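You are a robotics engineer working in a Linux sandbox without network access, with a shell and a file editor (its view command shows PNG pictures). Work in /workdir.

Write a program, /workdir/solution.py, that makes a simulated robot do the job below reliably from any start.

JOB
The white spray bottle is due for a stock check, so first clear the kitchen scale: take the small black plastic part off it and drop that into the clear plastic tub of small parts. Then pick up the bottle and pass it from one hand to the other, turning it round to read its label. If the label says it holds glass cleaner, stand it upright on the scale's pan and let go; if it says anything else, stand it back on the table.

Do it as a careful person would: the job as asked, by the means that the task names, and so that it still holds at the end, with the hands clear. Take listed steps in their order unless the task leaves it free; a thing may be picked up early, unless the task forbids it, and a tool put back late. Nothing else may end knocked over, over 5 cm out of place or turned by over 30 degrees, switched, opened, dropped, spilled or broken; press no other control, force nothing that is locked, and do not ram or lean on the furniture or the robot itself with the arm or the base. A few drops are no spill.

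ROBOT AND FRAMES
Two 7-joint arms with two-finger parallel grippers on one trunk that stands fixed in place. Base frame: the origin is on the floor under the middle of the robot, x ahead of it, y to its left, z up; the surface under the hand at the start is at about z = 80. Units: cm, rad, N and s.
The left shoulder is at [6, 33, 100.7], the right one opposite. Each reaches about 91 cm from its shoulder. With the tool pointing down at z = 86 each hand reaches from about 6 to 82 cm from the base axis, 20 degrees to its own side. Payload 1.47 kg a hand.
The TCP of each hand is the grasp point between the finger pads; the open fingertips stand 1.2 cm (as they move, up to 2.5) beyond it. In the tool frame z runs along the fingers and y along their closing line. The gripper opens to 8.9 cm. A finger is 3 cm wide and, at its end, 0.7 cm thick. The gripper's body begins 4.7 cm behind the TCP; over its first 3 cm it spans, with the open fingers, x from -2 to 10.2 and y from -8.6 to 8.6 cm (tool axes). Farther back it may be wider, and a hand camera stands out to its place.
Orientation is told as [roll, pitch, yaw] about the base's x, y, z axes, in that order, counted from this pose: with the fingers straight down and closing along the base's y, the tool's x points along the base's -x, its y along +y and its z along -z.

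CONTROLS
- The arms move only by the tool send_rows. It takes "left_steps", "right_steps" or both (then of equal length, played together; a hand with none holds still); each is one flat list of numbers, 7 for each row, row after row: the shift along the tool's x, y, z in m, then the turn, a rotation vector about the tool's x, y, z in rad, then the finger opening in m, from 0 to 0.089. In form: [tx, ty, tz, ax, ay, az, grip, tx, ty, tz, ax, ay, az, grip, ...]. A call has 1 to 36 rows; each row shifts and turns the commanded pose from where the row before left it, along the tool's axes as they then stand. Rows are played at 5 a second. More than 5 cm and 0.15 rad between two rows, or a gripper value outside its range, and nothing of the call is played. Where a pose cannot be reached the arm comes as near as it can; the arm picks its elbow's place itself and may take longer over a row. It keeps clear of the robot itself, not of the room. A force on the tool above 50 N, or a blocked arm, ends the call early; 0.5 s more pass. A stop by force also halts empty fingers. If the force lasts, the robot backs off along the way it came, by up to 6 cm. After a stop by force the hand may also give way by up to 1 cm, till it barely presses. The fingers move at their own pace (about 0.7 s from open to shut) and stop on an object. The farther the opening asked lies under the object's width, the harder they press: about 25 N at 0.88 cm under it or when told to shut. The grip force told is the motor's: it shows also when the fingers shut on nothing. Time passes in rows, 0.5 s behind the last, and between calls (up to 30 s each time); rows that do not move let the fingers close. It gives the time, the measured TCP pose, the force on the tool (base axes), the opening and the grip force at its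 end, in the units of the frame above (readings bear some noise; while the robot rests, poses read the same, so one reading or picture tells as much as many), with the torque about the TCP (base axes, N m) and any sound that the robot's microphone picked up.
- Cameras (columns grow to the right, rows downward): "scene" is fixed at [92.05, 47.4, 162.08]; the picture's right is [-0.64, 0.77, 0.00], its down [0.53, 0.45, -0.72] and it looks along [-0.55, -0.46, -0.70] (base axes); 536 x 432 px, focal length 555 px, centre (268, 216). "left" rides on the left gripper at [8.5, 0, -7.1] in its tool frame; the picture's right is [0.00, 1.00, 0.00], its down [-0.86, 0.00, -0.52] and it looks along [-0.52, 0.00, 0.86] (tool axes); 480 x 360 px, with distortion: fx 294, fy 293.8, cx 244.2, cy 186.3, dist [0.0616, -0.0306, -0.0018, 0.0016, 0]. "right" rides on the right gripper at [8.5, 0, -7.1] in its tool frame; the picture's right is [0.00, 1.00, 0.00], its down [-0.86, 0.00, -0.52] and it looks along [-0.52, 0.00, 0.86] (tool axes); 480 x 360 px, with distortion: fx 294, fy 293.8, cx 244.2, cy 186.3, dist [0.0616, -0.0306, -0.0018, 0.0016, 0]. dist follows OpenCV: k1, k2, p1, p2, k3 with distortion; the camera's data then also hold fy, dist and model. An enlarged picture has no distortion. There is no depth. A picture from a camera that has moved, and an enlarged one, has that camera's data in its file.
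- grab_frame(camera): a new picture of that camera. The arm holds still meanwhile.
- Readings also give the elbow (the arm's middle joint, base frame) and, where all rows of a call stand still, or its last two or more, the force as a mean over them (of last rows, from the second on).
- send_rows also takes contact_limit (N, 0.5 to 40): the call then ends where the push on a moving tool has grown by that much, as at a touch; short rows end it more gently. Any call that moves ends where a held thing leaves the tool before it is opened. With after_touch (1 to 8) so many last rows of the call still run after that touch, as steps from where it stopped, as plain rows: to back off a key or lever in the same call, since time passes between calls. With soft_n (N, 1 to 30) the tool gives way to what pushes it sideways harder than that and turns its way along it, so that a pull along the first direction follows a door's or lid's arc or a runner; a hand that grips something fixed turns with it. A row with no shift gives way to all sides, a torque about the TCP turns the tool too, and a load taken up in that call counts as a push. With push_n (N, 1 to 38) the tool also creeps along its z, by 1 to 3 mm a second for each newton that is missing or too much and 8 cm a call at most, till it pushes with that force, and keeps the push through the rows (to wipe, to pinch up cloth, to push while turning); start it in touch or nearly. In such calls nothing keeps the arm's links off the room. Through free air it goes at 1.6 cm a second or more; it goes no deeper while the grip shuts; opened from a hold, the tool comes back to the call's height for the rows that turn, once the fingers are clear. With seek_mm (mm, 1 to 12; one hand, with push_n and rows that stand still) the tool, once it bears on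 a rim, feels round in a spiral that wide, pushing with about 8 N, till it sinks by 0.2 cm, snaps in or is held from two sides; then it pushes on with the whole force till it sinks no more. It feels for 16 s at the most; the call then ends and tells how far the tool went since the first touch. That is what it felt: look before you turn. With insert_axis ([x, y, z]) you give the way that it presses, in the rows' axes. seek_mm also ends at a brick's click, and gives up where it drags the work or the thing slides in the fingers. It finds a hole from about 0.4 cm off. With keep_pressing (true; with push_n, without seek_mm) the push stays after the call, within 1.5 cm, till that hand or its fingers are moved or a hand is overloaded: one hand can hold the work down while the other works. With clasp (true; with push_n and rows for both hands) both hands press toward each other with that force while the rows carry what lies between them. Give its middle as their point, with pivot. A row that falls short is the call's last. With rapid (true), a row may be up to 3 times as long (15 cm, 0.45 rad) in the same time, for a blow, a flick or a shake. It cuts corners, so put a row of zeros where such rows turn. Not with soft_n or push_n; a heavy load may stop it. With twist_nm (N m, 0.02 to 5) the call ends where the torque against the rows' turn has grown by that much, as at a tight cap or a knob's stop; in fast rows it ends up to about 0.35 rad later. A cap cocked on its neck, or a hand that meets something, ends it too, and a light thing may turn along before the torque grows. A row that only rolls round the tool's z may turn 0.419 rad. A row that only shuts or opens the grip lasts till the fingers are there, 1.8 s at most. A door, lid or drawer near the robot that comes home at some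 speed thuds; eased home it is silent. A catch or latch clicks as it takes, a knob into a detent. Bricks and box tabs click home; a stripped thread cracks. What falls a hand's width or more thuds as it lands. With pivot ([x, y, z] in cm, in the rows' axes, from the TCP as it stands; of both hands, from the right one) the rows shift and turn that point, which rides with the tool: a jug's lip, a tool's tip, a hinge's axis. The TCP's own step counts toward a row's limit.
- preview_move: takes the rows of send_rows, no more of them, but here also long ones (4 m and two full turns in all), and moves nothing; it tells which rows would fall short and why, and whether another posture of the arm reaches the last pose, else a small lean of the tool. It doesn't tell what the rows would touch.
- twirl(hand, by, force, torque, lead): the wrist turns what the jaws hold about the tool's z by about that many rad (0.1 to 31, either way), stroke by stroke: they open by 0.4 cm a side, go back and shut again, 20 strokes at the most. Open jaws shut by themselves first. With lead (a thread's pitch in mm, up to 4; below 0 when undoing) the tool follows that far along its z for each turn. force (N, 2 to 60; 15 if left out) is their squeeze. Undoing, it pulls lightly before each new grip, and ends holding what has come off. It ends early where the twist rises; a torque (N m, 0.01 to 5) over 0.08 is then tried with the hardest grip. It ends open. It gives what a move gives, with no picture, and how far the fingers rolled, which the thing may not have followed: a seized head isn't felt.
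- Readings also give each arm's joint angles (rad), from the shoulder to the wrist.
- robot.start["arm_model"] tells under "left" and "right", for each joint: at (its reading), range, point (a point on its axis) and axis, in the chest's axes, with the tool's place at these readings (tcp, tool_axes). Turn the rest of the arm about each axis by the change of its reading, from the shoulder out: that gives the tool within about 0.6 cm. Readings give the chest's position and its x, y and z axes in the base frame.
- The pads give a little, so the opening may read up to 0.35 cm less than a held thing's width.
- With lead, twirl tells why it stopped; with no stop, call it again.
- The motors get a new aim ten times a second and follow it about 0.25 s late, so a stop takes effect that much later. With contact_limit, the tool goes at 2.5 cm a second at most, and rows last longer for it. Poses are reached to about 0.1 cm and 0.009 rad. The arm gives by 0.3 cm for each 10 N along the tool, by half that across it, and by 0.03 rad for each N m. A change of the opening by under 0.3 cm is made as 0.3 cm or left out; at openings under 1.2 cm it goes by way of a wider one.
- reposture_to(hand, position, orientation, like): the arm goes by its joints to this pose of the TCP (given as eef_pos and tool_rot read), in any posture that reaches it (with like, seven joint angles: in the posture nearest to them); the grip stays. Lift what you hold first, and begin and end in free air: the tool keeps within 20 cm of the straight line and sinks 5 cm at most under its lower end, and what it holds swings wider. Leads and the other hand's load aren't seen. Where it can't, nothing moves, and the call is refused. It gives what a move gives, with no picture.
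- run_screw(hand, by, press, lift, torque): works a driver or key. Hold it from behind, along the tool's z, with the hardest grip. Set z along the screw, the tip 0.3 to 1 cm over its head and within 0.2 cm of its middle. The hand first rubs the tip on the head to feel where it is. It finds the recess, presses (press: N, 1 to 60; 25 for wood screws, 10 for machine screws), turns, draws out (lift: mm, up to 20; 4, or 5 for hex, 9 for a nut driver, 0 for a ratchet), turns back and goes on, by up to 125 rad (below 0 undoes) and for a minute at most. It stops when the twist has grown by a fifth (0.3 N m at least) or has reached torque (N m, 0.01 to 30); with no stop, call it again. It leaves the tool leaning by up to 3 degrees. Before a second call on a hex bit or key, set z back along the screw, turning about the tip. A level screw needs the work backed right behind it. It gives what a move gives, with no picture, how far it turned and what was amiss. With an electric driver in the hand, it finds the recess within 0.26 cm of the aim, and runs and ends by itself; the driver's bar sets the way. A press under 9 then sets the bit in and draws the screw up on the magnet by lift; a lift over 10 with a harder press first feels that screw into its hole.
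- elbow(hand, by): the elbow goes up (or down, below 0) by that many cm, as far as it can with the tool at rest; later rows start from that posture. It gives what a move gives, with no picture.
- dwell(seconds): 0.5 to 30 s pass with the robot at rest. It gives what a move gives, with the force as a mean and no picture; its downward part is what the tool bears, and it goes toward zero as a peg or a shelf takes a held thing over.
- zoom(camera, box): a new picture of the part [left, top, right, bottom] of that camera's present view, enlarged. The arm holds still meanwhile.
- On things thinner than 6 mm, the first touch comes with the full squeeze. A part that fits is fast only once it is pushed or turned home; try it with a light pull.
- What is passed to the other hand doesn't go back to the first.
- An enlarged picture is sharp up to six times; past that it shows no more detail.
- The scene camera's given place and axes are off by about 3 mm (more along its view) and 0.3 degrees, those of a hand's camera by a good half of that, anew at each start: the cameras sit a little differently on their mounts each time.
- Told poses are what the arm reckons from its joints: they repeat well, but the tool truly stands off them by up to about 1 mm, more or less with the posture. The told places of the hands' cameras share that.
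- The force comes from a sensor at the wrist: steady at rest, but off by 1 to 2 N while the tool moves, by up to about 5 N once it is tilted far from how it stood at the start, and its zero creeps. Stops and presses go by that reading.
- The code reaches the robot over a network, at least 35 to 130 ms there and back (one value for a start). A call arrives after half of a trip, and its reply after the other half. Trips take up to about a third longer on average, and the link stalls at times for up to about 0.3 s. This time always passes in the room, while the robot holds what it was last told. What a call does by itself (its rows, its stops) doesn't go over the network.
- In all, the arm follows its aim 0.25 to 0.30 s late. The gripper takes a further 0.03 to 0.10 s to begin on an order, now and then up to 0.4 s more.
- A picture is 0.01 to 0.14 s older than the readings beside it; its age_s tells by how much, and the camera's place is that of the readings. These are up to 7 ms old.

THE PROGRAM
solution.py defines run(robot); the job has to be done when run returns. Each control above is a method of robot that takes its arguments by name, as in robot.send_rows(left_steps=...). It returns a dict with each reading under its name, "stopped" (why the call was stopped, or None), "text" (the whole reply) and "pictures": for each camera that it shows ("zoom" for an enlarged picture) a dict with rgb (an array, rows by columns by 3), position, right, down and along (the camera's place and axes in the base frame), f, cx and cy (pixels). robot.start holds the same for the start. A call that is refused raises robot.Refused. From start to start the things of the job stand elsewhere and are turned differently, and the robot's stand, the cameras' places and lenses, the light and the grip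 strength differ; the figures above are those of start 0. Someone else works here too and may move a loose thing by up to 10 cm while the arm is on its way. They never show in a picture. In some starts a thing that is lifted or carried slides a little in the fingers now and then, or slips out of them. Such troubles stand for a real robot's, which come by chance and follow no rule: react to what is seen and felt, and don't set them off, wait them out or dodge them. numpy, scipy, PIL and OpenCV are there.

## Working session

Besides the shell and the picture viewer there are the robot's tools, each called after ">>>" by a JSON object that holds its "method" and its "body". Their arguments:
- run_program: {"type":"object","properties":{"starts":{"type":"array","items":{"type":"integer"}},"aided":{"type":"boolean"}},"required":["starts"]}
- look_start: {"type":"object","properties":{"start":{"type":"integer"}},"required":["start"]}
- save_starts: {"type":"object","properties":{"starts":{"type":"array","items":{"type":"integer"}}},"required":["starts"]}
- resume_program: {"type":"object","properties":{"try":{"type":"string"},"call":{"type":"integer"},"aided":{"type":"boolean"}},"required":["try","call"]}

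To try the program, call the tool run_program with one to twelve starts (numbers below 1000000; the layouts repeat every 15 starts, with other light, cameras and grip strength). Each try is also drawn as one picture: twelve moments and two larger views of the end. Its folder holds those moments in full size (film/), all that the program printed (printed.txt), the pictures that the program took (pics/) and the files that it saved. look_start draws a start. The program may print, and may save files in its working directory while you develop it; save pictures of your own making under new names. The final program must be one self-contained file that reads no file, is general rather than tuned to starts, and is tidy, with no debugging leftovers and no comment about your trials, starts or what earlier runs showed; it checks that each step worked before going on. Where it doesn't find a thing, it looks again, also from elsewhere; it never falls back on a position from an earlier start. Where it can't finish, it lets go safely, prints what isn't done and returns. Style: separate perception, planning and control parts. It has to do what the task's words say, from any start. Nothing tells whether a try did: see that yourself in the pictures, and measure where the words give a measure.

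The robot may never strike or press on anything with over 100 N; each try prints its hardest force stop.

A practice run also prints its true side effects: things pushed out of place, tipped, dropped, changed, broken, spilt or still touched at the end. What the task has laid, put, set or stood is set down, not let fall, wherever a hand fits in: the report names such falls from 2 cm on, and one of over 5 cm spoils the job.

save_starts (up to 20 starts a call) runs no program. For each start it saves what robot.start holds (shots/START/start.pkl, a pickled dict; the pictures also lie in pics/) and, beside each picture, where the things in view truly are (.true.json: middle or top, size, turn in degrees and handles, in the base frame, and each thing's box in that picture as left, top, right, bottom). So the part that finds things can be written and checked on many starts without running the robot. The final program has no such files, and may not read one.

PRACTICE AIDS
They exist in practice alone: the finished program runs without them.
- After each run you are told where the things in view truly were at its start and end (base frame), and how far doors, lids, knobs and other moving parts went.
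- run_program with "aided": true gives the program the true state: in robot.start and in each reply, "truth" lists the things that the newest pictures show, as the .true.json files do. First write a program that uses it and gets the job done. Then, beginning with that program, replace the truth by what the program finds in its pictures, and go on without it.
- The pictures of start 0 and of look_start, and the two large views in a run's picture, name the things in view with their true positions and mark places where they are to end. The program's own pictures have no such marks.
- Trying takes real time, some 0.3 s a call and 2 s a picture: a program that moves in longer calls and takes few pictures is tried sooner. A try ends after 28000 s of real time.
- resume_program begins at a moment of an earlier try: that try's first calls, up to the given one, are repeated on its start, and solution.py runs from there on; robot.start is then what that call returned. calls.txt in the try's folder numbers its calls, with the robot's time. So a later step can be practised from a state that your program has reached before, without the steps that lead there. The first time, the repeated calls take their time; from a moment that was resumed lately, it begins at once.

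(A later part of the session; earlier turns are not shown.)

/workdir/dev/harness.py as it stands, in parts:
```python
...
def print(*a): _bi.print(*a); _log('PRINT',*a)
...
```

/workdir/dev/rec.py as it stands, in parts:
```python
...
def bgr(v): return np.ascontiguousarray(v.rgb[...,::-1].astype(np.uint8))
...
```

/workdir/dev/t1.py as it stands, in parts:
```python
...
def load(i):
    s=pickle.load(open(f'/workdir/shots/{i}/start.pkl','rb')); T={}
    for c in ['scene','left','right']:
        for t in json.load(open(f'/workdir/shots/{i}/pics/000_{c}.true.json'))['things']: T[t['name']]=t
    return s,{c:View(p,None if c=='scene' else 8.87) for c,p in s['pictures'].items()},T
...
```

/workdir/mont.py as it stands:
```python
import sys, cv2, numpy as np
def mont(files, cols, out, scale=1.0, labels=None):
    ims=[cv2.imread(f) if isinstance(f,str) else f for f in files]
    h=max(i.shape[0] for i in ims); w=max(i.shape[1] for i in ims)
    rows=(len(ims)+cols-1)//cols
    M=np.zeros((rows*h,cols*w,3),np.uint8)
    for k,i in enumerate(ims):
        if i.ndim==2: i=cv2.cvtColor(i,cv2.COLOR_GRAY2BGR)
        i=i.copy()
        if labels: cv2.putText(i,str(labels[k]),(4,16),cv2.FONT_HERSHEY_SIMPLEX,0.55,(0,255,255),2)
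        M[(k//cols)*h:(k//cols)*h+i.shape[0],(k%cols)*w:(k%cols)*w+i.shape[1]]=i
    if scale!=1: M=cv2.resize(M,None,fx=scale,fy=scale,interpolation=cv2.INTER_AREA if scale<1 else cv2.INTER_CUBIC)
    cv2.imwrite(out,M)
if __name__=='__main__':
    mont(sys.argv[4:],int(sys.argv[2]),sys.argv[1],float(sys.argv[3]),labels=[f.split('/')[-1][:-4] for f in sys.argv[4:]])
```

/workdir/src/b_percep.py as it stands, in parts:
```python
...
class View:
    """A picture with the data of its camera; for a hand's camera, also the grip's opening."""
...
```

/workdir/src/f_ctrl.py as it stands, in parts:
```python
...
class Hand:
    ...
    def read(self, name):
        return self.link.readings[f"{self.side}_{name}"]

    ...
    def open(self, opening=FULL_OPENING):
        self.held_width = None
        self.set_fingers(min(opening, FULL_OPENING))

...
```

```bash
cd /workdir && cat src/e_plan.py src/f_ctrl.py
```

```text
# ======================================================================
# Planning
# ======================================================================

class Pose(namedtuple("Pose", "place azimuth lean")):
    """A pose of the tool. With no lean the fingers point down and the camera is on the
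    azimuth's side; lean swings the fingers toward the azimuth. The azimuth is not
    wrapped, so that it tells which way round the wrist has turned."""

    @classmethod
    def of(cls, frame, near_azimuth):
        azimuth = near_azimuth + wrap(bearing(frame.axes[:, 1]) + np.pi / 2 - near_azimuth)
        fingers = frame.axes[:, 2]
        return cls(frame.origin, azimuth, np.arctan2(fingers @ heading(azimuth), -fingers[2]))

    @property
    def frame(self):
        out = heading(self.azimuth)
        x = out * np.cos(self.lean) + UP * np.sin(self.lean)
        z = out * np.sin(self.lean) - UP * np.cos(self.lean)
        return Frame(np.asarray(self.place, float), np.column_stack([x, np.cross(z, x), z]))

    def shifted(self, shift):
        return self._replace(place=self.place + np.asarray(shift, float))

    def drawn_back(self, distance):
        return self.shifted(-distance * self.frame.axes[:, 2])

    def at_height(self, z):
        return self._replace(place=at_height(self.place, z))

    def toward(self, other, share):
        return Pose(*(a + (b - a) * share for a, b in zip(self, other)))

    def steps_to(self, other, step, turn_step):
        """How many steps of this length or turn the way to another pose takes."""
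        swing = np.hypot(other.azimuth - self.azimuth, other.lean - self.lean)
        return max(np.linalg.norm(other.place - self.place) / step, swing / turn_step)


def camera_pose(eye, azimuth, lean):
    """The tool's pose that puts its camera at this place."""
    pose = Pose(np.zeros(3), azimuth, lean)
    return pose.shifted(eye - pose.frame.place(HAND_CAMERA.origin))


HAND_BALLS = np.array([   # x, y, z in the tool's frame, and radius
    (0, -3.5, 0, 2.2), (0, 3.5, 0, 2.2), (0, -5.8, -5.5, 2.8), (0, 5.8, -5.5, 2.8),
    (0, -2, -9, 4.5), (0, 2, -9, 4.5), (8.5, 0, -7.8, 2.3), (-5, 0, -9, 2.8),
    (0, 0, -15, 4.5), (0, 0, -20, 4.8), (0, 0, -25, 5.2)])
LINK_RADIUS = 5.5


class ArmModel:
    """The kinematics of one arm, to try ways out before they are moved."""

    def __init__(self, start, side):
        model = start["arm_model"][side]
        chest = Frame(np.array(start["chest position"], float), np.array(start["chest axes"], float).T)
        self.rest, self.limits = np.array(model["at"]), np.array(model["range"])
        self.points = chest.place(model["point"])
        axes = np.array(model["axis"]) @ chest.axes.T
        self.axes = axes / np.linalg.norm(axes, axis=1, keepdims=True)
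        self.tool = chest.carry(Frame(np.array(model["tcp"]), np.array(model["tool_axes"]).T))
        self.shoulder = self.points[0]

    def forward(self, joints):
        """The tool's frame, and a point and the axis of each joint."""
        moved = Frame(np.zeros(3), np.eye(3))
        points, axes = [], []
        for point, axis, change in zip(self.points, self.axes, joints - self.rest):
            points.append(moved.place(point))
            axes.append(moved.axes @ axis)
            rotation = turn(axis * change)
            moved = moved.carry(Frame(point - rotation @ point, rotation))
        return moved.carry(self.tool), np.array(points), np.array(axes)

    def solve(self, joints, goal):
        """Joint angles near the given ones that bring the tool to the goal, or None."""
        for _ in range(30):
            tool, points, axes = self.forward(joints)
            error = np.r_[(goal.origin - tool.origin) / 30, turn_vector(goal.axes @ tool.axes.T)]
            if np.linalg.norm(error) < 0.004:
                return joints
            jacobian = np.vstack([np.cross(axes, tool.origin - points).T / 30, axes.T])
            change = jacobian.T @ np.linalg.solve(jacobian @ jacobian.T + 0.002 * np.eye(6), error)
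            joints = np.clip(joints + change * min(1.0, 0.3 / np.abs(change).max()), *self.limits.T)
        return None

    def balls(self, joints):
        """Balls that hold the hand and the forearm: their middles and radii."""
        tool, points, _ = self.forward(joints)
        forearm = np.linspace(points[3], points[5], 7)
        return (np.vstack([tool.place(HAND_BALLS[:, :3]), forearm]),
                np.r_[HAND_BALLS[:, 3], np.full(len(forearm), LINK_RADIUS)])

    def clearance(self, joints, way, obstacle):
        """The least gap to the obstacle's points along a way of poses; None if out of reach."""
        gap = np.inf
        for first, second in zip(way, way[1:]):
            count = int(first.steps_to(second, 4.0, 0.25)) + 1
            for k in range(1, count + 1):
                joints = self.solve(joints, first.toward(second, k / count).frame)
                if joints is None:
                    return None
                if obstacle is not None:
                    middles, radii = self.balls(joints)
                    gaps = np.linalg.norm(middles[:, None] - obstacle, axis=-1).min(axis=1) - radii
                    gap = min(gap, gaps.min())
            if abs(joints[-1]) > self.limits[-1, 1] - 0.15:
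                return None
        return gap

    def choose(self, joints, start, ways, bottle=None):
        """The first way that is in reach and well clear of the bottle, else the clearest."""
        obstacle = None if bottle is None else bottle.place(PIECE_CORNERS)
        best, widest = None, 0.0
        for way in ways:
            gap = self.clearance(joints, [start, *way], obstacle)
            if gap is not None and gap > widest:
                best, widest = way, gap
            if widest > 3.5:
                break
        return best


def turns_near(azimuth, period, near):
    """Azimuths a whole number of periods from the given one, the nearest first."""
    first = azimuth + period * np.round((near - azimuth) / period)
    return sorted((first + k * period for k in range(-2, 3)), key=lambda a: abs(a - near))


# The black part's way from the scale into the tub.

PART_OPENING = 5.5
PART_OFFSET = 0.5       # it is held this far toward the camera, so that it can be let go near the tub's wall
TIP_CLEARANCE = 0.3
TUB_CONTENTS_Z = TABLE_Z + 1.7
CARRY_Z = TUB_Z + 4.2


def part_grip(part, azimuth):
    tcp_z = part[2] - PART_HEIGHT / 2 + TIP_CLEARANCE + fingertip_reach(2 * PART_RADIUS)
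    return Pose(at_height(part - PART_OFFSET * heading(azimuth), tcp_z), azimuth, 0.0)


def part_approaches(part, scale, outward):
    """Ways to the part, each a pose to look from and the grip; none comes over the tare button."""
    button = scale.place((*BUTTON, 0.0))
    for swing in (0.0, 0.4, -0.4, 0.8, -0.8, 1.2, 1.6):
        grip = part_grip(part, outward + swing)
        x, y, _ = np.abs(grip.frame.local(button))
        if x > 2.8 or y > PART_OPENING / 2 + 2.2:
            yield [grip.shifted(UP * 8.0), grip]


def tub_approaches(tub, shoulder):
    """Ways to the tub with the least lean first: a pose to look from, and two beyond the
    tub's middle that prove that all of the tub is in reach."""
    outward = bearing(tub - shoulder)
    for lean in np.arange(0.1, 1.15, 0.1):
        for swing in (0.0, 0.3, 0.6, -0.3):
            over = Pose(at_height(tub, CARRY_Z), outward + swing, lean)
            beyond = over.shifted(heading(outward) * 2.0)
            look = over.shifted(UP * 1.0 - heading(over.azimuth) * (8.0 - 5.0 * lean))
            yield [look, beyond, beyond.at_height(TUB_Z)]


def fingers_fit_in_tub(pose, opening, tub):
    tip, half = fingertip_reach(opening), opening / 2
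    edges = pose.frame.place([(sx * 1.5, sy * (half + 0.7 + 0.15 * back), tip - back)
                              for sx in (-1, 1) for sy in (-1, 1) for back in np.arange(0, 6, 0.5)])
    low = edges[edges[:, 2] < TUB_Z + 0.4]
    wall = np.interp(low[:, 2], (TABLE_Z, TUB_Z), (TUB_FLOOR_RADIUS, TUB_RADIUS - 0.4)) - 0.2
    return bool(np.all(np.linalg.norm(low[:, :2] - tub[:2], axis=1) < wall) and np.all(low[:, 2] > TUB_CONTENTS_Z))


def release_ways(tub, contents, part_offset, opening, approach):
    """Ways to let the part go, each a pose over the tub and one in it. The best come first:
    low, and over a patch of the floor that is free of the tub's contents."""
    held = np.array([part_offset, 0.0, fingertip_reach(2 * PART_RADIUS) + TIP_CLEARANCE])
    offsets = np.vstack([np.zeros(3)] + [circle(radius, 24) for radius in (0.6, 1.0, 1.3, 1.6, 1.9)])
    options = []
    for offset, swing in itertools.product(offsets, (0.0, 0.25, -0.25)):
        gaps = np.linalg.norm(contents[:, :2] - (tub + offset)[:2], axis=1) - PART_RADIUS
        crowding = contents[:, 2] @ np.exp(-(np.maximum(gaps, 0.0) / 0.6) ** 2)
        turned = Pose(np.zeros(3), approach.azimuth + swing, approach.lean)
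        for height in np.arange(1.6, 6.5, 0.2):
            pose = turned.shifted(at_height(tub + offset, TABLE_Z + height) - turned.frame.place(held))
            if fingers_fit_in_tub(pose, opening, tub):
                options.append((crowding + 0.03 * height + 0.01 * abs(swing), pose))
                break
    return ([pose.at_height(CARRY_Z), pose] for _, pose in sorted(options, key=lambda option: option[0]))


# The bottle's way.

HEAD_GRIP_Z = 24.9          # heights of the grips above the bottle's foot
BODY_GRIP_Z = 8.5
NECK_GRIP_Z = 19.0
NECK_OPENING = 5.0
BODY_GRIP_SHORT = 1.3       # the TCP stops this far short of the bottle's axis
BODY_GRIP_LEAN = 1.4
LIFT = 3.0
APPROACH = np.pi / 2        # the taking hand comes from the right
SAFE_Z = TABLE_Z + BOTTLE_HEIGHT + 9.0


def handover_spot(scale):
    """The bottle's foot at the handover: over the bare table to the left of the scale."""
    x = np.clip(scale.origin[0] - 3.0, 42.0, 52.0)
    return np.array([x, scale.origin[1] + 24.0, TABLE_Z + LIFT])


def reading_pose(spot, distance=26.0):
    """The taking hand held level, its camera looking at all of the bottle."""
    return camera_pose(spot - heading(APPROACH) * distance + UP * 24.0, APPROACH, np.pi / 2)


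def watching_pose(target):
    """The giving hand out of the way, its camera on the bottle's face around the target."""
    return camera_pose(at_height(target - heading(-0.2) * 28.0, SAFE_Z + 4.0), np.pi - 0.2, -0.3)


def head_grip(bottle, azimuth):
    return Pose(bottle.place(UP * HEAD_GRIP_Z), azimuth, 0.0)


def body_grip(bottle, near_azimuth):
    """The grip across the body's thickness, from the side away from the trigger."""
    local = Pose(np.array([-BODY_GRIP_SHORT, 0.0, BODY_GRIP_Z]), 0.0, BODY_GRIP_LEAN)
    return Pose.of(bottle.carry(local.frame), near_azimuth)


def carrying_pose(in_hand, foot, azimuth):
    """The tool's pose at which a bottle, held as in_hand, is upright with its foot at this place."""
    neck = in_hand.axes[:, 2]
    pose = Pose(np.zeros(3), azimuth, np.arctan2(neck[0], -neck[2]))
    return pose.shifted(foot - pose.frame.place(in_hand.origin))



def raising_way(bottle, azimuth, lean, swing):
    """Poses that take a lying bottle by its neck and tip it up over the edge of its foot,
    turning it by swing about the vertical meanwhile."""
    grip = Pose(bottle.place(UP * NECK_GRIP_Z), azimuth, lean).drawn_back(1.0)
    edge = bottle.place((0.0, -np.sign(bottle.axes[2, 1]) * BODY_WIDTH / 2, 0.0))
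    hinge = np.cross(bottle.axes[:, 2], UP)
    hinge *= bottle.tilt / np.linalg.norm(hinge)
    way = [grip]
    for share in np.linspace(0.0, 1.0, 7)[1:]:
        rotation = turn(UP * swing * share ** 2) @ turn(hinge * share)
        tool = Frame(edge + UP * share + rotation @ (grip.place - edge), rotation @ grip.frame.axes)
        way.append(Pose.of(tool, way[-1].azimuth))
    return way


def raising_choices(bottle, near_azimuth):
    """Azimuth, lean and swing for raising_way; the hand leans over the head as far as its camera lets it."""
    headward = bearing(bottle.axes[:, 2])
    for swing in (0.0, 0.7, -0.7, 1.4, -1.4, 2.1, -2.1):
        for azimuth in turns_near(headward, np.pi, near_azimuth)[:3]:
            leans = (-0.3, 0.0) if np.cos(azimuth - headward) > 0 else (0.6, 0.3, 0.0)
            yield from ((azimuth, lean, swing) for lean in leans)


def approaching(way, distance):
    """A way, led in by a pose to look from."""
    return [way[0].drawn_back(distance), *way]

# ======================================================================
# Control
# ======================================================================

class Setback(Exception):
    """A step went otherwise than planned and has to be begun again."""


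class Slipped(Setback):
    """What a hand held has left it."""


Pace = namedtuple("Pace", "step turn")      # the most that one row shifts and turns
BRISK, STEADY, SLOW, CREEPING = Pace(4.0, 0.13), Pace(2.2, 0.13), Pace(1.0, 0.08), Pace(0.25, 0.03)
ROWS_PER_CALL = 36
LOAD_CHANGE = 5.0
LEAST_WEIGHT = 2.0
MOST_HALTS = 15


class Link:
    """The robot with its latest readings, and its cameras."""

    def __init__(self, robot):
        self.robot = robot
        self.readings = dict(robot.start)

    def call(self, control, **arguments):
        try:
            reply = getattr(self.robot, control)(**arguments)
        except self.robot.Refused as refusal:
            raise Failure(f"{control} was refused: {refusal}") from refusal
        self.readings.update(reply)
        return reply

    def view(self, picture, camera):
        return View(picture, None if camera == "scene" else self.readings[f"{camera}_grip_width"])

    def look(self, camera):
        return self.view(self.call("grab_frame", camera=camera)["pictures"][camera], camera)

    def look_closer(self, camera, present, points):
        """An enlarged picture of these points; present is the camera's present view."""
        left, top, right, bottom = box = present.box_round(points)
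        if min(right - left, bottom - top) < 12:
            return present
        return self.view(self.call("zoom", camera=camera, box=box)["pictures"]["zoom"], camera)


class Hand:
    """One arm with its gripper."""

    def __init__(self, link, side):
        self.link, self.side = link, side
        self.model = ArmModel(link.robot.start, side)
        self.azimuth = np.pi
        self.opening = FULL_OPENING
        self.held_width = None
        self.empty_force = np.zeros(3)
        self.weight = 0.0

    def read(self, name):
        return self.link.readings[f"{self.side}_{name}"]

    @property
    def frame(self):
        axes = Rotation.from_euler("xyz", self.read("tool_rot")).as_matrix() @ TOOL_DOWN
        return Frame(np.array(self.read("eef_pos"), float), axes)

    @property
    def pose(self):
        return Pose.of(self.frame, self.azimuth)

    def look(self):
        return self.link.look(self.side)

    def choose(self, ways, bottle=None, what="the next pose"):
        way = self.model.choose(np.array(self.read("joint angles")), self.pose, ways, bottle)
        if way is None:
            raise Failure(f"the {self.side} hand has no clear way to {what}")
        return way

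    def send(self, rows, **options):
        """Play rows; gives why they were stopped, or None."""
        steps = [float(value) for row in rows for value in row]
        stopped = self.link.call("send_rows", **{f"{self.side}_steps": steps}, **options)["stopped"]
        if self.held_width is not None and self.read("grip_width") < 0.4 * self.held_width:
            self.held_width = None
            raise Slipped(f"it slipped out of the {self.side} hand")
        return stopped

    def row(self, shift=(0, 0, 0), swing=(0, 0, 0)):
        return [*(np.asarray(shift) / 100), *swing, min(self.opening / 100, 0.089)]

    def travel(self, way, pace, **options):
        """Go through the poses, easing in and out of each; gives why it was stopped, or None."""
        poses, last = [], self.pose
        for goal in way:
            count = int(np.ceil(last.steps_to(goal, *pace)))
            shares = np.cumsum([0.5] + [1.0] * max(count - 1, 0) + [0.5])
            poses += [last.toward(goal, share / shares[-1]) for share in shares]
            last = goal
        frames = [self.frame] + [pose.frame for pose in poses]
        rows = [self.row(step.origin, turn_vector(step.axes))
                for step in (a.relative(b) for a, b in zip(frames, frames[1:]))]
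        for first in range(0, len(rows), ROWS_PER_CALL):
            try:
                stopped = self.send(rows[first:first + ROWS_PER_CALL], **options)
            finally:
                self.follow_azimuth(poses[first:first + ROWS_PER_CALL])
            if stopped:
                return stopped
        return None

    def follow_azimuth(self, poses):
        """Keep count of the wrist's turns, from the planned pose nearest to where the tool got."""
        here = self.frame
        self.azimuth = min(reversed(poses), key=lambda pose: pose_error(here, pose)).azimuth

    def move(self, *way, pace=BRISK):
        """Move through free air, and check that the tool got there."""
        stopped = self.travel(way, pace)
        if not stopped and 0.35 < pose_error(self.frame, way[-1]) < 4.0:
            stopped = self.travel(way[-1:], pace)
        if stopped or pose_error(self.frame, way[-1]) > 1.2:
            raise Setback(f"the {self.side} hand did not get through: {stopped or 'it fell short'}")

    def feel_toward(self, goal, force=4.0):
        """Move slowly until the goal or a touch; gives whether it touched."""
        return bool(self.travel([goal], SLOW, contact_limit=force))

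    def carry(self, *way):
        """Move slowly with a heavy load. The hand halts whenever the force on it changes,
        and goes on only if it still bears the load and has met nothing."""
        for goal in way:
            for _ in range(MOST_HALTS):
                halted = self.travel([goal], SLOW, contact_limit=LOAD_CHANGE)
                if not self.bears_load:
                    raise Setback(f"the load has come off the {self.side} hand")
                if np.linalg.norm(self.added_force[:2]) > LOAD_CHANGE:
                    raise Setback(f"the {self.side} hand's load has met something")
                if not halted:
                    break
            else:
                raise Setback(f"the {self.side} hand's load does not get through")

    def lower_load(self, depth):
        """Lower the load by this much at most, until what is under it bears it."""
        goal = self.pose.shifted(-depth * UP)
        for _ in range(MOST_HALTS):
            halted = self.bears_load and self.travel([goal], CREEPING, contact_limit=0.6 * self.weight)
            if not self.bears_load:
                return
            if not halted:
                break
        raise Setback(f"the {self.side} hand's load did not touch down")

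    def set_fingers(self, opening):
        self.opening = opening
        if self.send([self.row()] * 2):
            self.send([self.row()] * 2)

    def open(self, opening=FULL_OPENING):
        self.held_width = None
        self.set_fingers(min(opening, FULL_OPENING))

    def grip(self, least, most):
        """Shut the fingers, and check that they hold something of this width."""
        self.empty_force = np.array(self.read("force"))
        self.set_fingers(0.0)
        width = self.read("grip_width")
        if not least <= width <= most:
            raise Setback(f"the {self.side} hand shut on {width:.1f} cm, not on what it was to take")
        self.held_width = width

    @property
    def added_force(self):
        """The force that has come onto the hand since it gripped."""
        return np.array(self.read("force")) - self.empty_force

    def weigh_load(self):
        self.weight = -self.added_force[2]
        if self.weight < LEAST_WEIGHT:
            raise Setback(f"the {self.side} hand bears no load")

    @property
    def bears_load(self):
        return -self.added_force[2] > max(0.65 * self.weight, LEAST_WEIGHT)

    def rise(self, z=SAFE_Z):
        if self.pose.place[2] < z - 0.5:
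            self.move(self.pose.at_height(z))


def pose_error(frame, pose):
    """The distance between a frame and a pose, a tenth of a rad counting as 1.5 cm."""
    step = frame.relative(pose.frame)
    return float(np.linalg.norm(step.origin) + 15.0 * np.linalg.norm(turn_vector(step.axes)))
```

```bash
cd /workdir && cat src/g_job.py
```

```text
# ======================================================================
# The job
# ======================================================================

TRIES = 5

SURVEY_POSES = [    # of the left and of the right hand
    (Pose(np.array([32.0, 24.0, 124.0]), np.pi, 0.0), Pose(np.array([48.0, -22.0, 118.0]), 0.4, 0.5)),
    (Pose(np.array([42.0, 34.0, 124.0]), np.pi, -0.2), Pose(np.array([62.0, -10.0, 118.0]), 0.5, 0.7)),
    (Pose(np.array([30.0, 12.0, 128.0]), np.pi, 0.2), Pose(np.array([46.0, -32.0, 118.0]), 1.0, 0.9))]
PARKING_POSES = {"left": Pose(np.array([30.0, 48.0, 122.0]), np.pi, 0.0),
                 "right": Pose(np.array([42.0, -38.0, 118.0]), 0.8, 0.6)}


class StockCheck:
    def __init__(self, robot):
        self.link = Link(robot)
        self.left, self.right = Hand(self.link, "left"), Hand(self.link, "right")
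        self.scene = self.link.view(robot.start["pictures"]["scene"], "scene")
        self.scale = self.tub = self.bottle = None
        self.first_views = []       # the table before anything was done on it
        self.lost_at = None         # where the part was last known, if not on the scale
        self.bottle_home = None
        self.holder = None          # the hand that has the bottle, and the bottle in its frame
        self.in_hand = self.as_gripped = None
        self.passed = False
        self.label_lines = []
        self.still_to_do = ["put the black part into the tub", "pass the bottle over and read its label",
                            "stand the bottle down"]

    def run(self):
        self.survey()
        self.persist(self.clear_scale, self.free_right_hand)
        self.report("The black part is in the tub.")
        self.persist(self.inspect_and_pass_bottle, self.free_hands)
        self.report(f"The bottle is passed over. Its label reads: {' / '.join(self.label_lines)}")
        self.persist(self.stand_bottle, self.free_hands)
        self.report(f"The bottle stands on the {'scale' if self.is_wanted_product() else 'table'}.")

    def report(self, message):
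        self.still_to_do.pop(0)
        print(message)

    def persist(self, step, recover):
        for _ in range(TRIES):
            try:
                return step()
            except Setback as setback:
                print(f"Trying again: {setback}.")
                recover()
        raise Failure(f"it went wrong {TRIES} times")

    # ---- Looking round

    def look_round(self):
        """Pictures of all three cameras, from one set of viewpoints after another."""
        for left_pose, right_pose in SURVEY_POSES:
            for hand in (self.left, self.right):
                hand.rise()
            self.left.move(left_pose)
            self.right.move(right_pose)
            self.scene = self.link.look("scene")
            yield [self.scene, self.left.look(), self.right.look()]

    def survey(self):
        for views in self.look_round():
            self.first_views += views
            self.scale = self.scale or find_scale(views)
            self.bottle = self.bottle or find_standing_bottle(views)
            if self.tub is None:
                self.tub = find_tub(views)
            if self.scale and self.bottle and self.tub is not None:
                return
        things = (("scale", self.scale), ("bottle", self.bottle), ("tub", self.tub))
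        raise Failure("could not find the " + " and the ".join(n for n, found in things if found is None))

    def scene_close_up(self, bottle):
        margin = np.array(list(itertools.product((-4.0, 4.0), repeat=3)))
        return self.link.look_closer("scene", self.scene, bottle.place(PIECE_CORNERS[::4])[:, None] + margin)

    def update_standing_bottle(self):
        """Check with the fixed camera and the idle hand's that the bottle stands where it did."""
        views = [self.link.look("scene"), self.left.look()]
        self.bottle = find_standing_bottle(views, area_round(self.bottle.origin, 14.0)) or self.bottle

    # ---- The black part

    def clear_scale(self):
        part = self.locate_part()
        if part is not None:
            self.pick_part(part)
            self.drop_part_in_tub()

    def locate_part(self):
        """Where the part lies; None if it has fallen into the tub."""
        if self.lost_at is not None:
            part = self.look_for_fallen_part()
            if part is not None:
                return None if flat_distance(part, self.tub) < TUB_RADIUS else part
        else:
            part = find_part_on_scale(self.first_views[-3:], self.scale)
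            if part is not None:
                return part
        for views in self.look_round():
            self.scale = find_scale(views, self.scale) or self.scale
            part = find_part_on_scale(views, self.scale)
            if part is None:
                part = find_fallen_part(views[-1], self.first_views, self.scale.origin, 35.0)
            if part is not None:
                return part
        raise Failure("could not find the black part")

    def look_for_fallen_part(self):
        over = at_height(self.lost_at, TABLE_Z + 27.0)
        outward = bearing(over - self.right.model.shoulder)
        ways = ([camera_pose(over - heading(outward) * short, outward + swing, lean)]
                for short in (0.0, 6.0, 12.0) for lean in (0.55, 0.8) for swing in (0.0, 0.5))
        self.right.move(*self.right.choose(ways, self.bottle, "where the part fell"))
        return self.part_in(self.right.look(), self.lost_at, 20.0)

    def part_in(self, view, near, reach):
        """The part in one picture, be it on the scale or beside it."""
        if on_scale(self.scale, near, margin=reach):
            self.scale = find_scale([view], self.scale) or self.scale
            part = find_part_on_scale([view], self.scale)
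            if part is not None:
                return part
        return find_fallen_part(view, self.first_views, near, reach)

    def pick_part(self, part):
        hand = self.right
        hand.open(PART_OPENING)
        for _ in range(TRIES):
            outward = bearing(part - hand.model.shoulder)
            above, grip = hand.choose(part_approaches(part, self.scale, outward), self.bottle, "the black part")
            hand.move(above)
            self.lost_at = part
            part = self.part_in(hand.look(), part, 13.0)
            if part is None:
                raise Setback("the black part is not where it was")
            if flat_distance(part, self.lost_at) > 2.0:
                continue
            grip = part_grip(part, grip.azimuth)
            hand.move(grip.shifted(UP * 3.0), pace=STEADY)
            touched = hand.feel_toward(grip)
            if not touched and part_is_at(hand.look(), part):
                break
            print("The black part is not between the fingers; looking again.")
            hand.move(hand.pose.at_height(above.place[2]), pace=STEADY)
        else:
            raise Setback("the black part keeps moving")
        hand.grip(0.8, 3.3)
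        hand.move(hand.pose.at_height(CARRY_Z), pace=STEADY)

    def drop_part_in_tub(self):
        hand = self.right
        self.update_standing_bottle()
        for attempt in range(TRIES):
            look = hand.choose(tub_approaches(self.tub, hand.model.shoulder), self.bottle, "the tub")[0]
            hand.move(look, pace=STEADY)
            before, expected = hand.look(), self.tub
            self.tub = self.locate_tub(before)
            if flat_distance(self.tub, expected) > 2.0:
                continue
            opening = max(hand.read("grip_width"), 2 * PART_RADIUS) + 0.7
            contents = find_tub_contents(before, self.tub)
            ways = release_ways(self.tub, contents, held_part_offset(before), opening, look)
            over, release = hand.choose(ways, self.bottle, "the tub's floor")
            hand.move(over, pace=STEADY)
            hand.feel_toward(release, force=2.5)
            low_enough = hand.pose.place[2] < release.place[2] + 1.0 + attempt
            if low_enough and tub_is_at(hand.look(), self.tub):
                break
            print("The fingers are not well in the tub; looking again.")
            hand.move(over, pace=STEADY)
        else:
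            raise Failure("the fingers do not get into the tub")
        self.lost_at = self.tub
        hand.open(opening)
        hand.move(over, look, pace=STEADY)
        after, was = hand.look(), self.tub
        self.tub = self.locate_tub(after)
        if not tub_has_gained_part(before, was, after, self.tub):
            raise Setback("the black part does not show in the tub")

    def locate_tub(self, view):
        tub = find_tub([view], self.tub)
        if tub is None:
            tub = find_tub([view, self.link.look("scene"), self.left.look()])
        if tub is None:
            raise Failure("could not find the tub again")
        return tub

    def free_right_hand(self):
        """After a setback with the part: note where it was lost, and get clear with open fingers."""
        hand = self.right
        if hand.held_width is not None:
            return
        if hand.opening == 0.0:
            self.lost_at = hand.pose.place
        hand.rise(CARRY_Z + 2.0)
        hand.open(PART_OPENING)

    # ---- Taking up the bottle

    def locate_bottle(self, hand):
        """Find the bottle with this hand's camera and the fixed one, else by further looks."""
        self.scene = self.link.look("scene")
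        bottle = find_bottle([self.scene, hand.look()], area_round(self.bottle.origin, 20.0), self.scale)
        if bottle is None:
            found = (find_bottle(views, WORK_AREA, self.scale) for views in self.look_round())
            bottle = next(filter(None, found), None)
            self.make_room_for(hand)
        if bottle is None:
            raise Failure("could not find the bottle")
        self.bottle = bottle

    def make_room_for(self, hand):
        other = self.left if hand is self.right else self.right
        other.rise()
        other.move(PARKING_POSES[other.side])

    def bottle_stays(self, hand, tolerance):
        """Measure the resting bottle anew; gives whether it is where it was."""
        was, view = self.bottle, hand.look()
        fit = fit_lying_bottle([view], was) if is_lying(was) else fit_standing_bottle([view], was)
        now = fit.frame if fit.trusted else find_bottle(
            [view, self.link.look("scene")], area_round(was.origin, 16.0), self.scale)
        if now is None or is_lying(now) != is_lying(was):
            raise Setback("the bottle is not where it was")
        self.bottle = now
        change = was.relative(now)
        return np.linalg.norm(change.place(COLLAR) - COLLAR) < tolerance and \
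            np.linalg.norm(turn_vector(change.axes)) < 0.2 * tolerance

    def lift_bottle(self, hand):
        """Take the standing bottle by its head from above and lift it off."""
        for _ in range(TRIES):
            grips = (head_grip(self.bottle, azimuth)
                     for azimuth in turns_near(self.bottle.yaw, np.pi, hand.pose.azimuth))
            above, grip = hand.choose((approaching([grip], 10.0) for grip in grips), what="the bottle's head")
            hand.rise(above.place[2])
            hand.move(above)
            if self.bottle_stays(hand, 1.5):
                grip = head_grip(self.bottle, turns_near(self.bottle.yaw, np.pi, grip.azimuth)[0])
                hand.move(grip.drawn_back(5.0), pace=STEADY)
                touched = hand.feel_toward(grip)
                if self.bottle_stays(hand, 0.9) and not touched:
                    break
                print("The bottle's head is not between the fingers; looking again.")
                hand.move(hand.pose.at_height(above.place[2]), pace=STEADY)
        else:
            raise Setback("the bottle keeps moving")
        hand.grip(HEAD_WIDTH - 0.6, HEAD_WIDTH + 1.1)
        self.note_grip(hand, self.bottle)
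        hand.move(hand.pose.shifted(UP * LIFT), pace=SLOW)
        hand.weigh_load()

    def stand_fallen_bottle_up(self, hand):
        """Tip the lying bottle up by its neck, and stand it on the bare table."""
        print("The bottle has fallen over; standing it up.")
        self.make_room_for(hand)
        hand.rise(TABLE_Z + 22.0)
        hand.open(NECK_OPENING)
        for _ in range(TRIES):
            choices = raising_choices(self.bottle, hand.pose.azimuth)
            above, grip, *_, upright = hand.choose(
                (approaching(raising_way(self.bottle, *choice), 12.0) for choice in choices),
                what="the bottle's neck")
            hand.move(above)
            if self.bottle_stays(hand, 0.8):
                break
        azimuth = turns_near(bearing(self.bottle.axes[:, 2]), np.pi, grip.azimuth)[0]
        grip, *arc = raising_way(self.bottle, azimuth, grip.lean, upright.azimuth - azimuth)
        hand.move(grip.drawn_back(6.0), pace=STEADY)
        if hand.feel_toward(grip) and pose_error(hand.frame, grip) > 1.2:
            raise Setback("the fingers do not get round the bottle's neck")
        hand.grip(2.2, 4.2)
        self.note_grip(hand, self.bottle)
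        hand.move(*arc, arc[-1].shifted(UP * 2.0), pace=SLOW)
        hand.weigh_load()
        self.measure_held_bottle([hand.look(), self.scene_close_up(self.held_bottle())])
        self.carry_bottle(at_height(handover_spot(self.scale), TABLE_Z))
        self.set_bottle_down()

    # ---- The bottle in the hand

    def note_grip(self, hand, bottle):
        self.holder = hand
        self.in_hand = self.as_gripped = hand.frame.relative(bottle)

    def held_bottle(self):
        return self.holder.frame.carry(self.in_hand)

    def measure_held_bottle(self, views):
        """Find how far the bottle has slid and swung between the pads."""
        tool = self.holder.frame
        fit = fit_bottle(views, self.held_bottle(), tool.axes[:, ::2].T, tool.axes[:, 1],
                         pivot=self.in_hand.local(np.zeros(3)), reaches=(2.4, 1.2, 0.4))
        if fit.trusted:
            self.in_hand = tool.relative(fit.frame)

    def renew_worn_grip(self):
        """Put the bottle down if it has slid too far in the fingers, so that it is taken anew."""
        slide = np.linalg.norm(self.in_hand.inverse().origin - self.as_gripped.inverse().origin)
        if slide > (1.8 if self.holder.held_width < BODY_WIDTH - 1.5 else 4.0):
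            self.set_bottle_down_nearby()
            raise Setback("the bottle slid too far in the fingers")

    def turn_bottle(self, spot, yaw, period):
        """Bring the held bottle upright over the spot, its nozzle at this yaw or a period from it."""
        hand = self.holder
        azimuth = hand.pose.azimuth + wrap(yaw - self.held_bottle().yaw)
        ways = ([carrying_pose(self.in_hand, spot, a)] for a in turns_near(azimuth, period, hand.pose.azimuth))
        hand.carry(*hand.choose(ways, what="turn the bottle"))

    def carry_bottle(self, goal):
        """Bring the held bottle upright to a little above the goal."""
        hand = self.holder
        height = SCALE_Z + 1.5
        raised = carrying_pose(self.in_hand, at_height(self.held_bottle().origin, height), hand.pose.azimuth)
        ways = ([raised, carrying_pose(self.in_hand, at_height(goal, height), raised.azimuth + swing)]
                for swing in (0.0, -0.3, 0.3, -0.6, 0.6, -1.2, 1.2))
        raised, there = hand.choose(ways, what="the bottle's place")
        hand.move(raised, pace=SLOW)
        hand.weigh_load()
        hand.carry(there)

    def set_bottle_down(self):
        """Lower the bottle until the surface bears it, let go, and draw the hand away."""
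        hand = self.holder
        hand.lower_load(self.held_bottle().origin[2] - TABLE_Z + 1.5)
        self.bottle = self.held_bottle()
        hand.open(FULL_OPENING if hand.held_width > BODY_WIDTH - 1.5 else NECK_OPENING)
        self.holder = None
        hand.move(hand.pose.drawn_back(6.0), pace=SLOW)
        hand.move(hand.pose.drawn_back(11.0).shifted(UP * 5.0), pace=STEADY)

    def set_bottle_down_nearby(self):
        """Set the bottle down where it is, unless that is on the scale's edge."""
        foot = self.held_bottle().origin
        if on_scale(self.scale, foot, margin=6.0):
            self.carry_bottle(at_height(handover_spot(self.scale), TABLE_Z))
        self.set_bottle_down()

    # ---- Reading the label and passing the bottle over

    def inspect_and_pass_bottle(self):
        if self.passed:
            return
        spot = handover_spot(self.scale)
        if self.holder is None:
            self.locate_bottle(self.left)
            self.bottle_home = self.bottle_home or self.bottle
            if is_lying(self.bottle):
                self.stand_fallen_bottle_up(self.left)
                self.locate_bottle(self.left)
            self.ready_right_hand(spot)
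            self.left.open()
            self.lift_bottle(self.left)
        self.turn_and_read(spot)
        self.pass_bottle(spot)

    def ready_right_hand(self, spot):
        hand = self.right
        readies = [reading_pose(spot, distance) for distance in (34.0, 42.0)]
        ways = [[ready] for ready in readies if hand.pose.lean > 1.2]
        ways += [[Pose(ready.place + UP * rise, 0.8, 0.6), ready] for ready in readies for rise in (0, 8, 16)]
        hand.move(*hand.choose(ways, self.bottle, "its place for the handover"))
        hand.open()

    def turn_and_read(self, spot):
        """Show both faces of the bottle to the right hand's camera."""
        self.turn_bottle(spot, APPROACH + np.pi / 2, np.pi)
        self.right.move(reading_pose(spot))
        self.read_face(self.right)
        self.turn_bottle(spot, self.held_bottle().yaw + np.pi, 2 * np.pi)
        self.read_face(self.right)

    def read_face(self, reader):
        view = reader.look()
        self.measure_held_bottle([view])
        bottle = self.held_bottle()
        side = np.sign(bottle.local(view.camera.origin)[1])
        close_up = self.link.look_closer(reader.side, view, label_corners(bottle, side))
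        self.label_lines += [line for line in read_label(close_up, bottle) if line not in self.label_lines]
        self.renew_worn_grip()

    def is_wanted_product(self):
        return any(WANTED_PRODUCT in line for line in self.label_lines)

    def pass_bottle(self, spot):
        giver, taker = self.left, self.right
        self.turn_bottle(spot, APPROACH, 2 * np.pi)
        self.measure_held_bottle([taker.look(), giver.look(), self.scene_close_up(self.held_bottle())])
        self.renew_worn_grip()
        grip = body_grip(self.held_bottle(), APPROACH)
        taker.move(grip.drawn_back(12.0), grip.drawn_back(6.0), pace=STEADY)
        if taker.feel_toward(grip, force=3.0) and pose_error(taker.frame, grip) > 1.0:
            raise Setback("the taking hand met the bottle too early")
        if not giver.bears_load:
            raise Setback("the load has come off the left hand")
        taker.grip(BODY_WIDTH - 0.9, BODY_WIDTH + 0.6)
        self.note_grip(taker, self.held_bottle())
        self.passed = True
        giver.open(6.0)
        giver.move(giver.pose.drawn_back(9.0), pace=STEADY)

    # ---- Standing the bottle down

    def stand_bottle(self):
        hand = self.right
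        goal = pan_middle(self.scale) if self.is_wanted_product() else at_height(self.bottle_home.origin, TABLE_Z)
        if self.holder is None:
            self.make_room_for(hand)
            self.locate_bottle(hand)
            if is_lying(self.bottle):
                self.stand_fallen_bottle_up(hand)
                self.locate_bottle(hand)
            hand.open()
            self.lift_bottle(hand)
        elif hand.pose.lean > 1.0:
            self.left.move(watching_pose((goal + self.held_bottle().origin) / 2))
        for attempt in range(TRIES):
            views = [self.left.look(), hand.look(), self.link.look("scene")]
            self.measure_held_bottle(views)
            self.renew_worn_grip()
            if self.is_wanted_product():
                self.scale = find_scale(views, self.scale) or self.scale
                goal = pan_middle(self.scale)
            bottle = self.held_bottle()
            if attempt > 0 and flat_distance(bottle.origin, goal) < 1.2 and bottle.tilt < 0.05:
                break
            self.carry_bottle(goal)
        self.set_bottle_down()
        self.check_bottle_stands(goal)

    def check_bottle_stands(self, goal):
        views = [self.left.look(), self.right.look(), self.link.look("scene")]
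        bottle = find_standing_bottle(views, area_round(goal, 8.0), goal[2])
        if bottle is None or flat_distance(bottle.origin, goal) > 3.0:
            raise Setback("the bottle does not stand where it should")

    # ---- After setbacks

    def free_hands(self):
        """After a setback with the bottle: hands that do not hold it well open and draw away."""
        hand = self.holder
        if hand is not None:
            keeps_body = hand.held_width is not None and hand.read("grip_width") > BODY_WIDTH - 1.5
            if not (keeps_body or hand.held_width is not None and hand.bears_load):
                self.bottle, self.holder = self.held_bottle(), None
        for hand in (self.right, self.left):
            if hand is not self.holder:
                hand.open(max(hand.opening, hand.read("grip_width") + 2.5))
                hand.move(hand.pose.drawn_back(10.0), pace=STEADY)

    def let_go_safely(self):
        """Put down what is held, and get the hands clear."""
        if self.holder is not None:
            self.set_bottle_down_nearby()
        elif self.right.held_width is not None:
            self.right.feel_toward(self.right.pose.at_height(TABLE_Z + 2.0))
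            self.right.open(self.right.held_width + 0.8)
            self.right.rise(CARRY_Z + 5.0)


def run(robot):
    job = StockCheck(robot)
    try:
        job.run()
    except (Failure, Setback) as trouble:
        print(f"Stopping: {trouble}. Not done: {'; '.join(job.still_to_do)}.")
        try:
            job.let_go_safely()
        except (Failure, Setback) as more:
            print(f"Could not let go as intended: {more}.")
```

```bash
cd /workdir && cat dev/harness.py dev/rec.py dev/ed.py dev/lg.sh dev/hook_held.py; ls runs | tail -40; ls dev
```

```text
# ---------------- development harness (not part of the final program)
import pickle as _pk, time as _tm, builtins as _bi
_LOG=open('log.txt','w'); _REC=[]
def _log(*a): _bi.print(*a,file=_LOG,flush=True)
def print(*a): _bi.print(*a); _log('PRINT',*a)
def _fmt(v):
    if isinstance(v,BottleFit): return f'{_fmt(v.frame)} s={v.score:.1f} {v.trusted}'
    if isinstance(v,Frame): return f'{np.round(v.origin,2)} yaw {np.degrees(v.yaw):.1f} tilt {np.degrees(v.tilt):.1f}'
    if isinstance(v,Pose): return f'{np.round(v.place,2)} az {v.azimuth:.2f} lean {v.lean:.2f}'
    if isinstance(v,np.ndarray): return str(np.round(v,2))
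    return str(v)
_DEPTH=[0]; _TRUTH={}
def _spy(name):
    f=globals()[name]
    def g(*a,**k):
        _DEPTH[0]+=1; t=_tm.time()
        try: r=f(*a,**k)
        finally: _DEPTH[0]-=1
        if not _DEPTH[0]:
            _log('  ',name,_fmt(r),f'({_tm.time()-t:.1f}s)')
            def pack(x):
                if isinstance(x,View): return ('view',x._n)
                if isinstance(x,Frame): return ('frame',x.origin,x.axes)
                if isinstance(x,list): return [pack(y) for y in x]
                if isinstance(x,Grid): return None
                return x
            if name!='release_ways': _REC.append((name,[pack(x) for x in a],{q:pack(x) for q,x in k.items()},dict(_TRUTH)))
        return r
    globals()[name]=g
for _n in [n for n in ['find_scale','find_part_on_scale','find_fallen_part','find_tub','tub_is_at','tub_has_gained_part','find_standing_bottle','find_bottle','part_is_at','held_part_offset','fit_bottle','read_label','release_ways'] if n in globals()]: _spy(_n)
_PICS=[]; _vi=View.__init__
def _vinit(self,picture,opening=None):
    _vi(self,picture,opening); self._n=len(_PICS); _PICS.append((picture,opening))
View.__init__=_vinit
_call=Link.call; _N=[0]
def _lcall(self,control,**a):
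    r=_call(self,control,**a); _N[0]+=1
    for t in r.get('truth') or []: _TRUTH[t['name']]=t
    if control in('grab_frame','zoom'):
        _log(_N[0],control,a['camera'],'view',len(_PICS),*[f"{t['name'][:6]} {t['centre']} {t['yaw']} {t['tilt']}" for t in r.get('truth') or [] if t['name'] in('swivel housing','spray bottle')])
    else:
        h='left' if 'left_steps' in a or a.get('hand')=='left' else 'right'
        _log(_N[0],control[:4],h[0],'t',r['t'],r[h+'_eef_pos'],'q',np.round(r[h+'_joint angles'],1),'F',r[h+'_force'],'w',r[h+'_grip_width'],r['stopped'] or '',*[f'{k}={v}' for k,v in r.items() if 'sound' in k or 'heard' in k])
    return r
Link.call=_lcall
_run=run
import os as _os
def run(robot):
    try: _run(robot)
    finally: _pk.dump((_PICS,_REC),open('rec.pkl','wb'))

#HOOK
import pickle,sys,time,numpy as np,cv2
sys.path.insert(0,'/workdir')
from mont import mont
import glob
for _f in sorted(glob.glob('/workdir/src/[a-g]_*.py')): exec(open(_f).read())
np.set_printoptions(precision=2,suppress=True,linewidth=200)
def loadrec(run):
    P,R=pickle.load(open(f'/workdir/runs/{run}/rec.pkl','rb'))
    V=[View(p,o) for p,o in P]
    def un(x):
        if isinstance(x,tuple) and len(x) and isinstance(x[0],str):
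            return V[x[1]] if x[0]=='view' else Frame(x[1],x[2])
        if isinstance(x,list): return [un(y) for y in x]
        return x
    return V,[(n,[un(x) for x in a],{q:un(x) for q,x in k.items()},t) for n,a,k,t in R]
def bgr(v): return np.ascontiguousarray(v.rgb[...,::-1].astype(np.uint8))
def true_frame(t):
    y=np.radians(t['yaw'])+np.pi; return Frame.level(np.array(t['centre'])-0.22*heading(y)-[0,0,13.5],y)
def overlay(v,f):
    m=BottleMatch(v,f); im=bgr(v)
    if not m.usable: return im
    m.zoom=1.0; m.corner=np.zeros(2); m.clear=np.zeros(im.shape[:2]); c=m.draw(f)
    for k,col in ((1,(0,0,255)),(2,(0,255,255))):
        cs,_=cv2.findContours((c==k).astype(np.uint8),cv2.RETR_LIST,cv2.CHAIN_APPROX_NONE); cv2.drawContours(im,cs,-1,col,1)
    return im
def sub(path, old, new):
    s=open(path).read(); assert s.count(old)==1,(path,s.count(old),old[:60]); open(path,'w').write(s.replace(old,new))
def between(path, a, b, new):
    s=open(path).read(); assert s.count(a)==1,(a,s.count(a)); i=s.index(a); j=s.index(b,i+1) if b else len(s); open(path,'w').write(s[:i]+new+s[j:])
A,B,C,D,E,F,G=[f'/workdir/src/{n}.py' for n in 'a_head b_percep c_bottle d_label e_plan f_ctrl g_job'.split()]
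#!/bin/bash
# lg.sh run pattern before after [b|p]
if [ "$5" = p ]; then f='s/spray.*//'; else f='s/swivel.*spray/spray/'; fi
grep -B$3 -A$4 -E "$2" /workdir/runs/$1/log.txt | sed "$f"'; s/q \[[^]]*\]//; s/stopped in //; s/ (.*hand): the force on the tool changed.*/ LIMIT/; s/grab_frame/grab/; s/ ([0-9.]*s)//' | cut -c1-140 | grep -v 'find_scale None'
# resume with the bottle hanging in the left hand
def _truth_frame(t):
    y=np.radians(t['yaw'])+np.pi; return Frame.level(np.array(t['centre'])-0.22*heading(y)-[0,0,13.5],y)
_st0=_pk.load(open('/workdir/shots/0/start.pkl','rb'))
def _hook_run(self):
    self.scale=Frame.level([48,-15,81.8],0); self.still_to_do.pop(0)
    self.link.look('scene')
    self.left.azimuth=np.pi+wrap(self.left.pose.azimuth-np.pi-1.5)+1.5; self.right.azimuth=np.pi/2
    self.bottle=self.bottle_home=_truth_frame(_TRUTH['spray bottle'])
    self.left.opening=0.0; self.left.held_width=2.39; self.left.weight=7.9
    self.note_grip(self.left,self.bottle)
    self.persist(self.inspect_and_pass_bottle, self.free_hands)
    self.persist(self.stand_bottle, self.free_hands)
StockCheck.run=_hook_run
_si=StockCheck.__init__
def _init(self,robot):
    robot.start.setdefault('arm_model',_st0['arm_model'])
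    robot.start.setdefault('pictures',{}); robot.start['pictures'].setdefault('scene',_st0['pictures']['scene'])
    _si(self,robot)
StockCheck.__init__=_init
002_start0
003_start4
004_start0
005_start1
005_start2
005_start3
005_start5
005_start6
005_start7
005_start8
005_start9
006_start11
009_start2
010_start0
010_start1
010_start10
010_start3
010_start4
010_start5
010_start6
010_start7
010_start8
010_start9
011_start0
011_start11
011_start12
011_start13
011_start14
011_start4
011_start7
011_start8
011_start9
012_start0
base.py
e1.py
e2.py
e3.py
ed.py
harness.py
hook_held.py
kin.py
lg.sh
meas.py
meas2.py
quiet.py
rec.py
t1.py
t2.py
t3.py
```

```bash
cd /workdir && cat mont.py; cat > dev/l1.py <<'E'
exec(open('/workdir/dev/rec.py').read())
runs=['009_start2']+[f'010_start{k}' for k in (1,3,4,5,6,10)]+[f'011_start{k}' for k in (0,4,7,8,9,11,12,13,14)]+['012_start0']
L=[]
for r in runs:
    P,R=pickle.load(open(f'/workdir/runs/{r}/rec.pkl','rb'))
    for n,a,k,t in R:
        if n=='read_label':
            L.append((r,P[a[0][1]],a[1][1],a[1][2]))
pickle.dump(L,open('/workdir/dev/labels.pkl','wb'))
print(len(L))
ims=[]
for r,(p,o),org,ax in L[:12]:
    v=View(p,o); ims.append(cv2.resize(bgr(v),(400,300)))
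cv2.imwrite('/workdir/view/a.png',np.vstack([np.hstack(ims[i:i+4]) for i in range(0,12,4)]))
E
python dev/l1.py; python -c "
import PIL; print(PIL.__version__)
from PIL import ImageFont, features
print(features.check('freetype2'))
f=ImageFont.load_default(40); print(type(f), f.getname())
import cv2; print(cv2.__version__); print(hasattr(cv2,'FontFace'))
"
```

```text
import sys, cv2, numpy as np
def mont(files, cols, out, scale=1.0, labels=None):
    ims=[cv2.imread(f) if isinstance(f,str) else f for f in files]
    h=max(i.shape[0] for i in ims); w=max(i.shape[1] for i in ims)
    rows=(len(ims)+cols-1)//cols
    M=np.zeros((rows*h,cols*w,3),np.uint8)
    for k,i in enumerate(ims):
        if i.ndim==2: i=cv2.cvtColor(i,cv2.COLOR_GRAY2BGR)
        i=i.copy()
        if labels: cv2.putText(i,str(labels[k]),(4,16),cv2.FONT_HERSHEY_SIMPLEX,0.55,(0,255,255),2)
        M[(k//cols)*h:(k//cols)*h+i.shape[0],(k%cols)*w:(k%cols)*w+i.shape[1]]=i
    if scale!=1: M=cv2.resize(M,None,fx=scale,fy=scale,interpolation=cv2.INTER_AREA if scale<1 else cv2.INTER_CUBIC)
    cv2.imwrite(out,M)
if __name__=='__main__':
    mont(sys.argv[4:],int(sys.argv[2]),sys.argv[1],float(sys.argv[3]),labels=[f.split('/')[-1][:-4] for f in sys.argv[4:]])
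39
12.3.0
True
<class 'PIL.ImageFont.FreeTypeFont'> ('Aileron', 'Regular')
4.12.0
False
```

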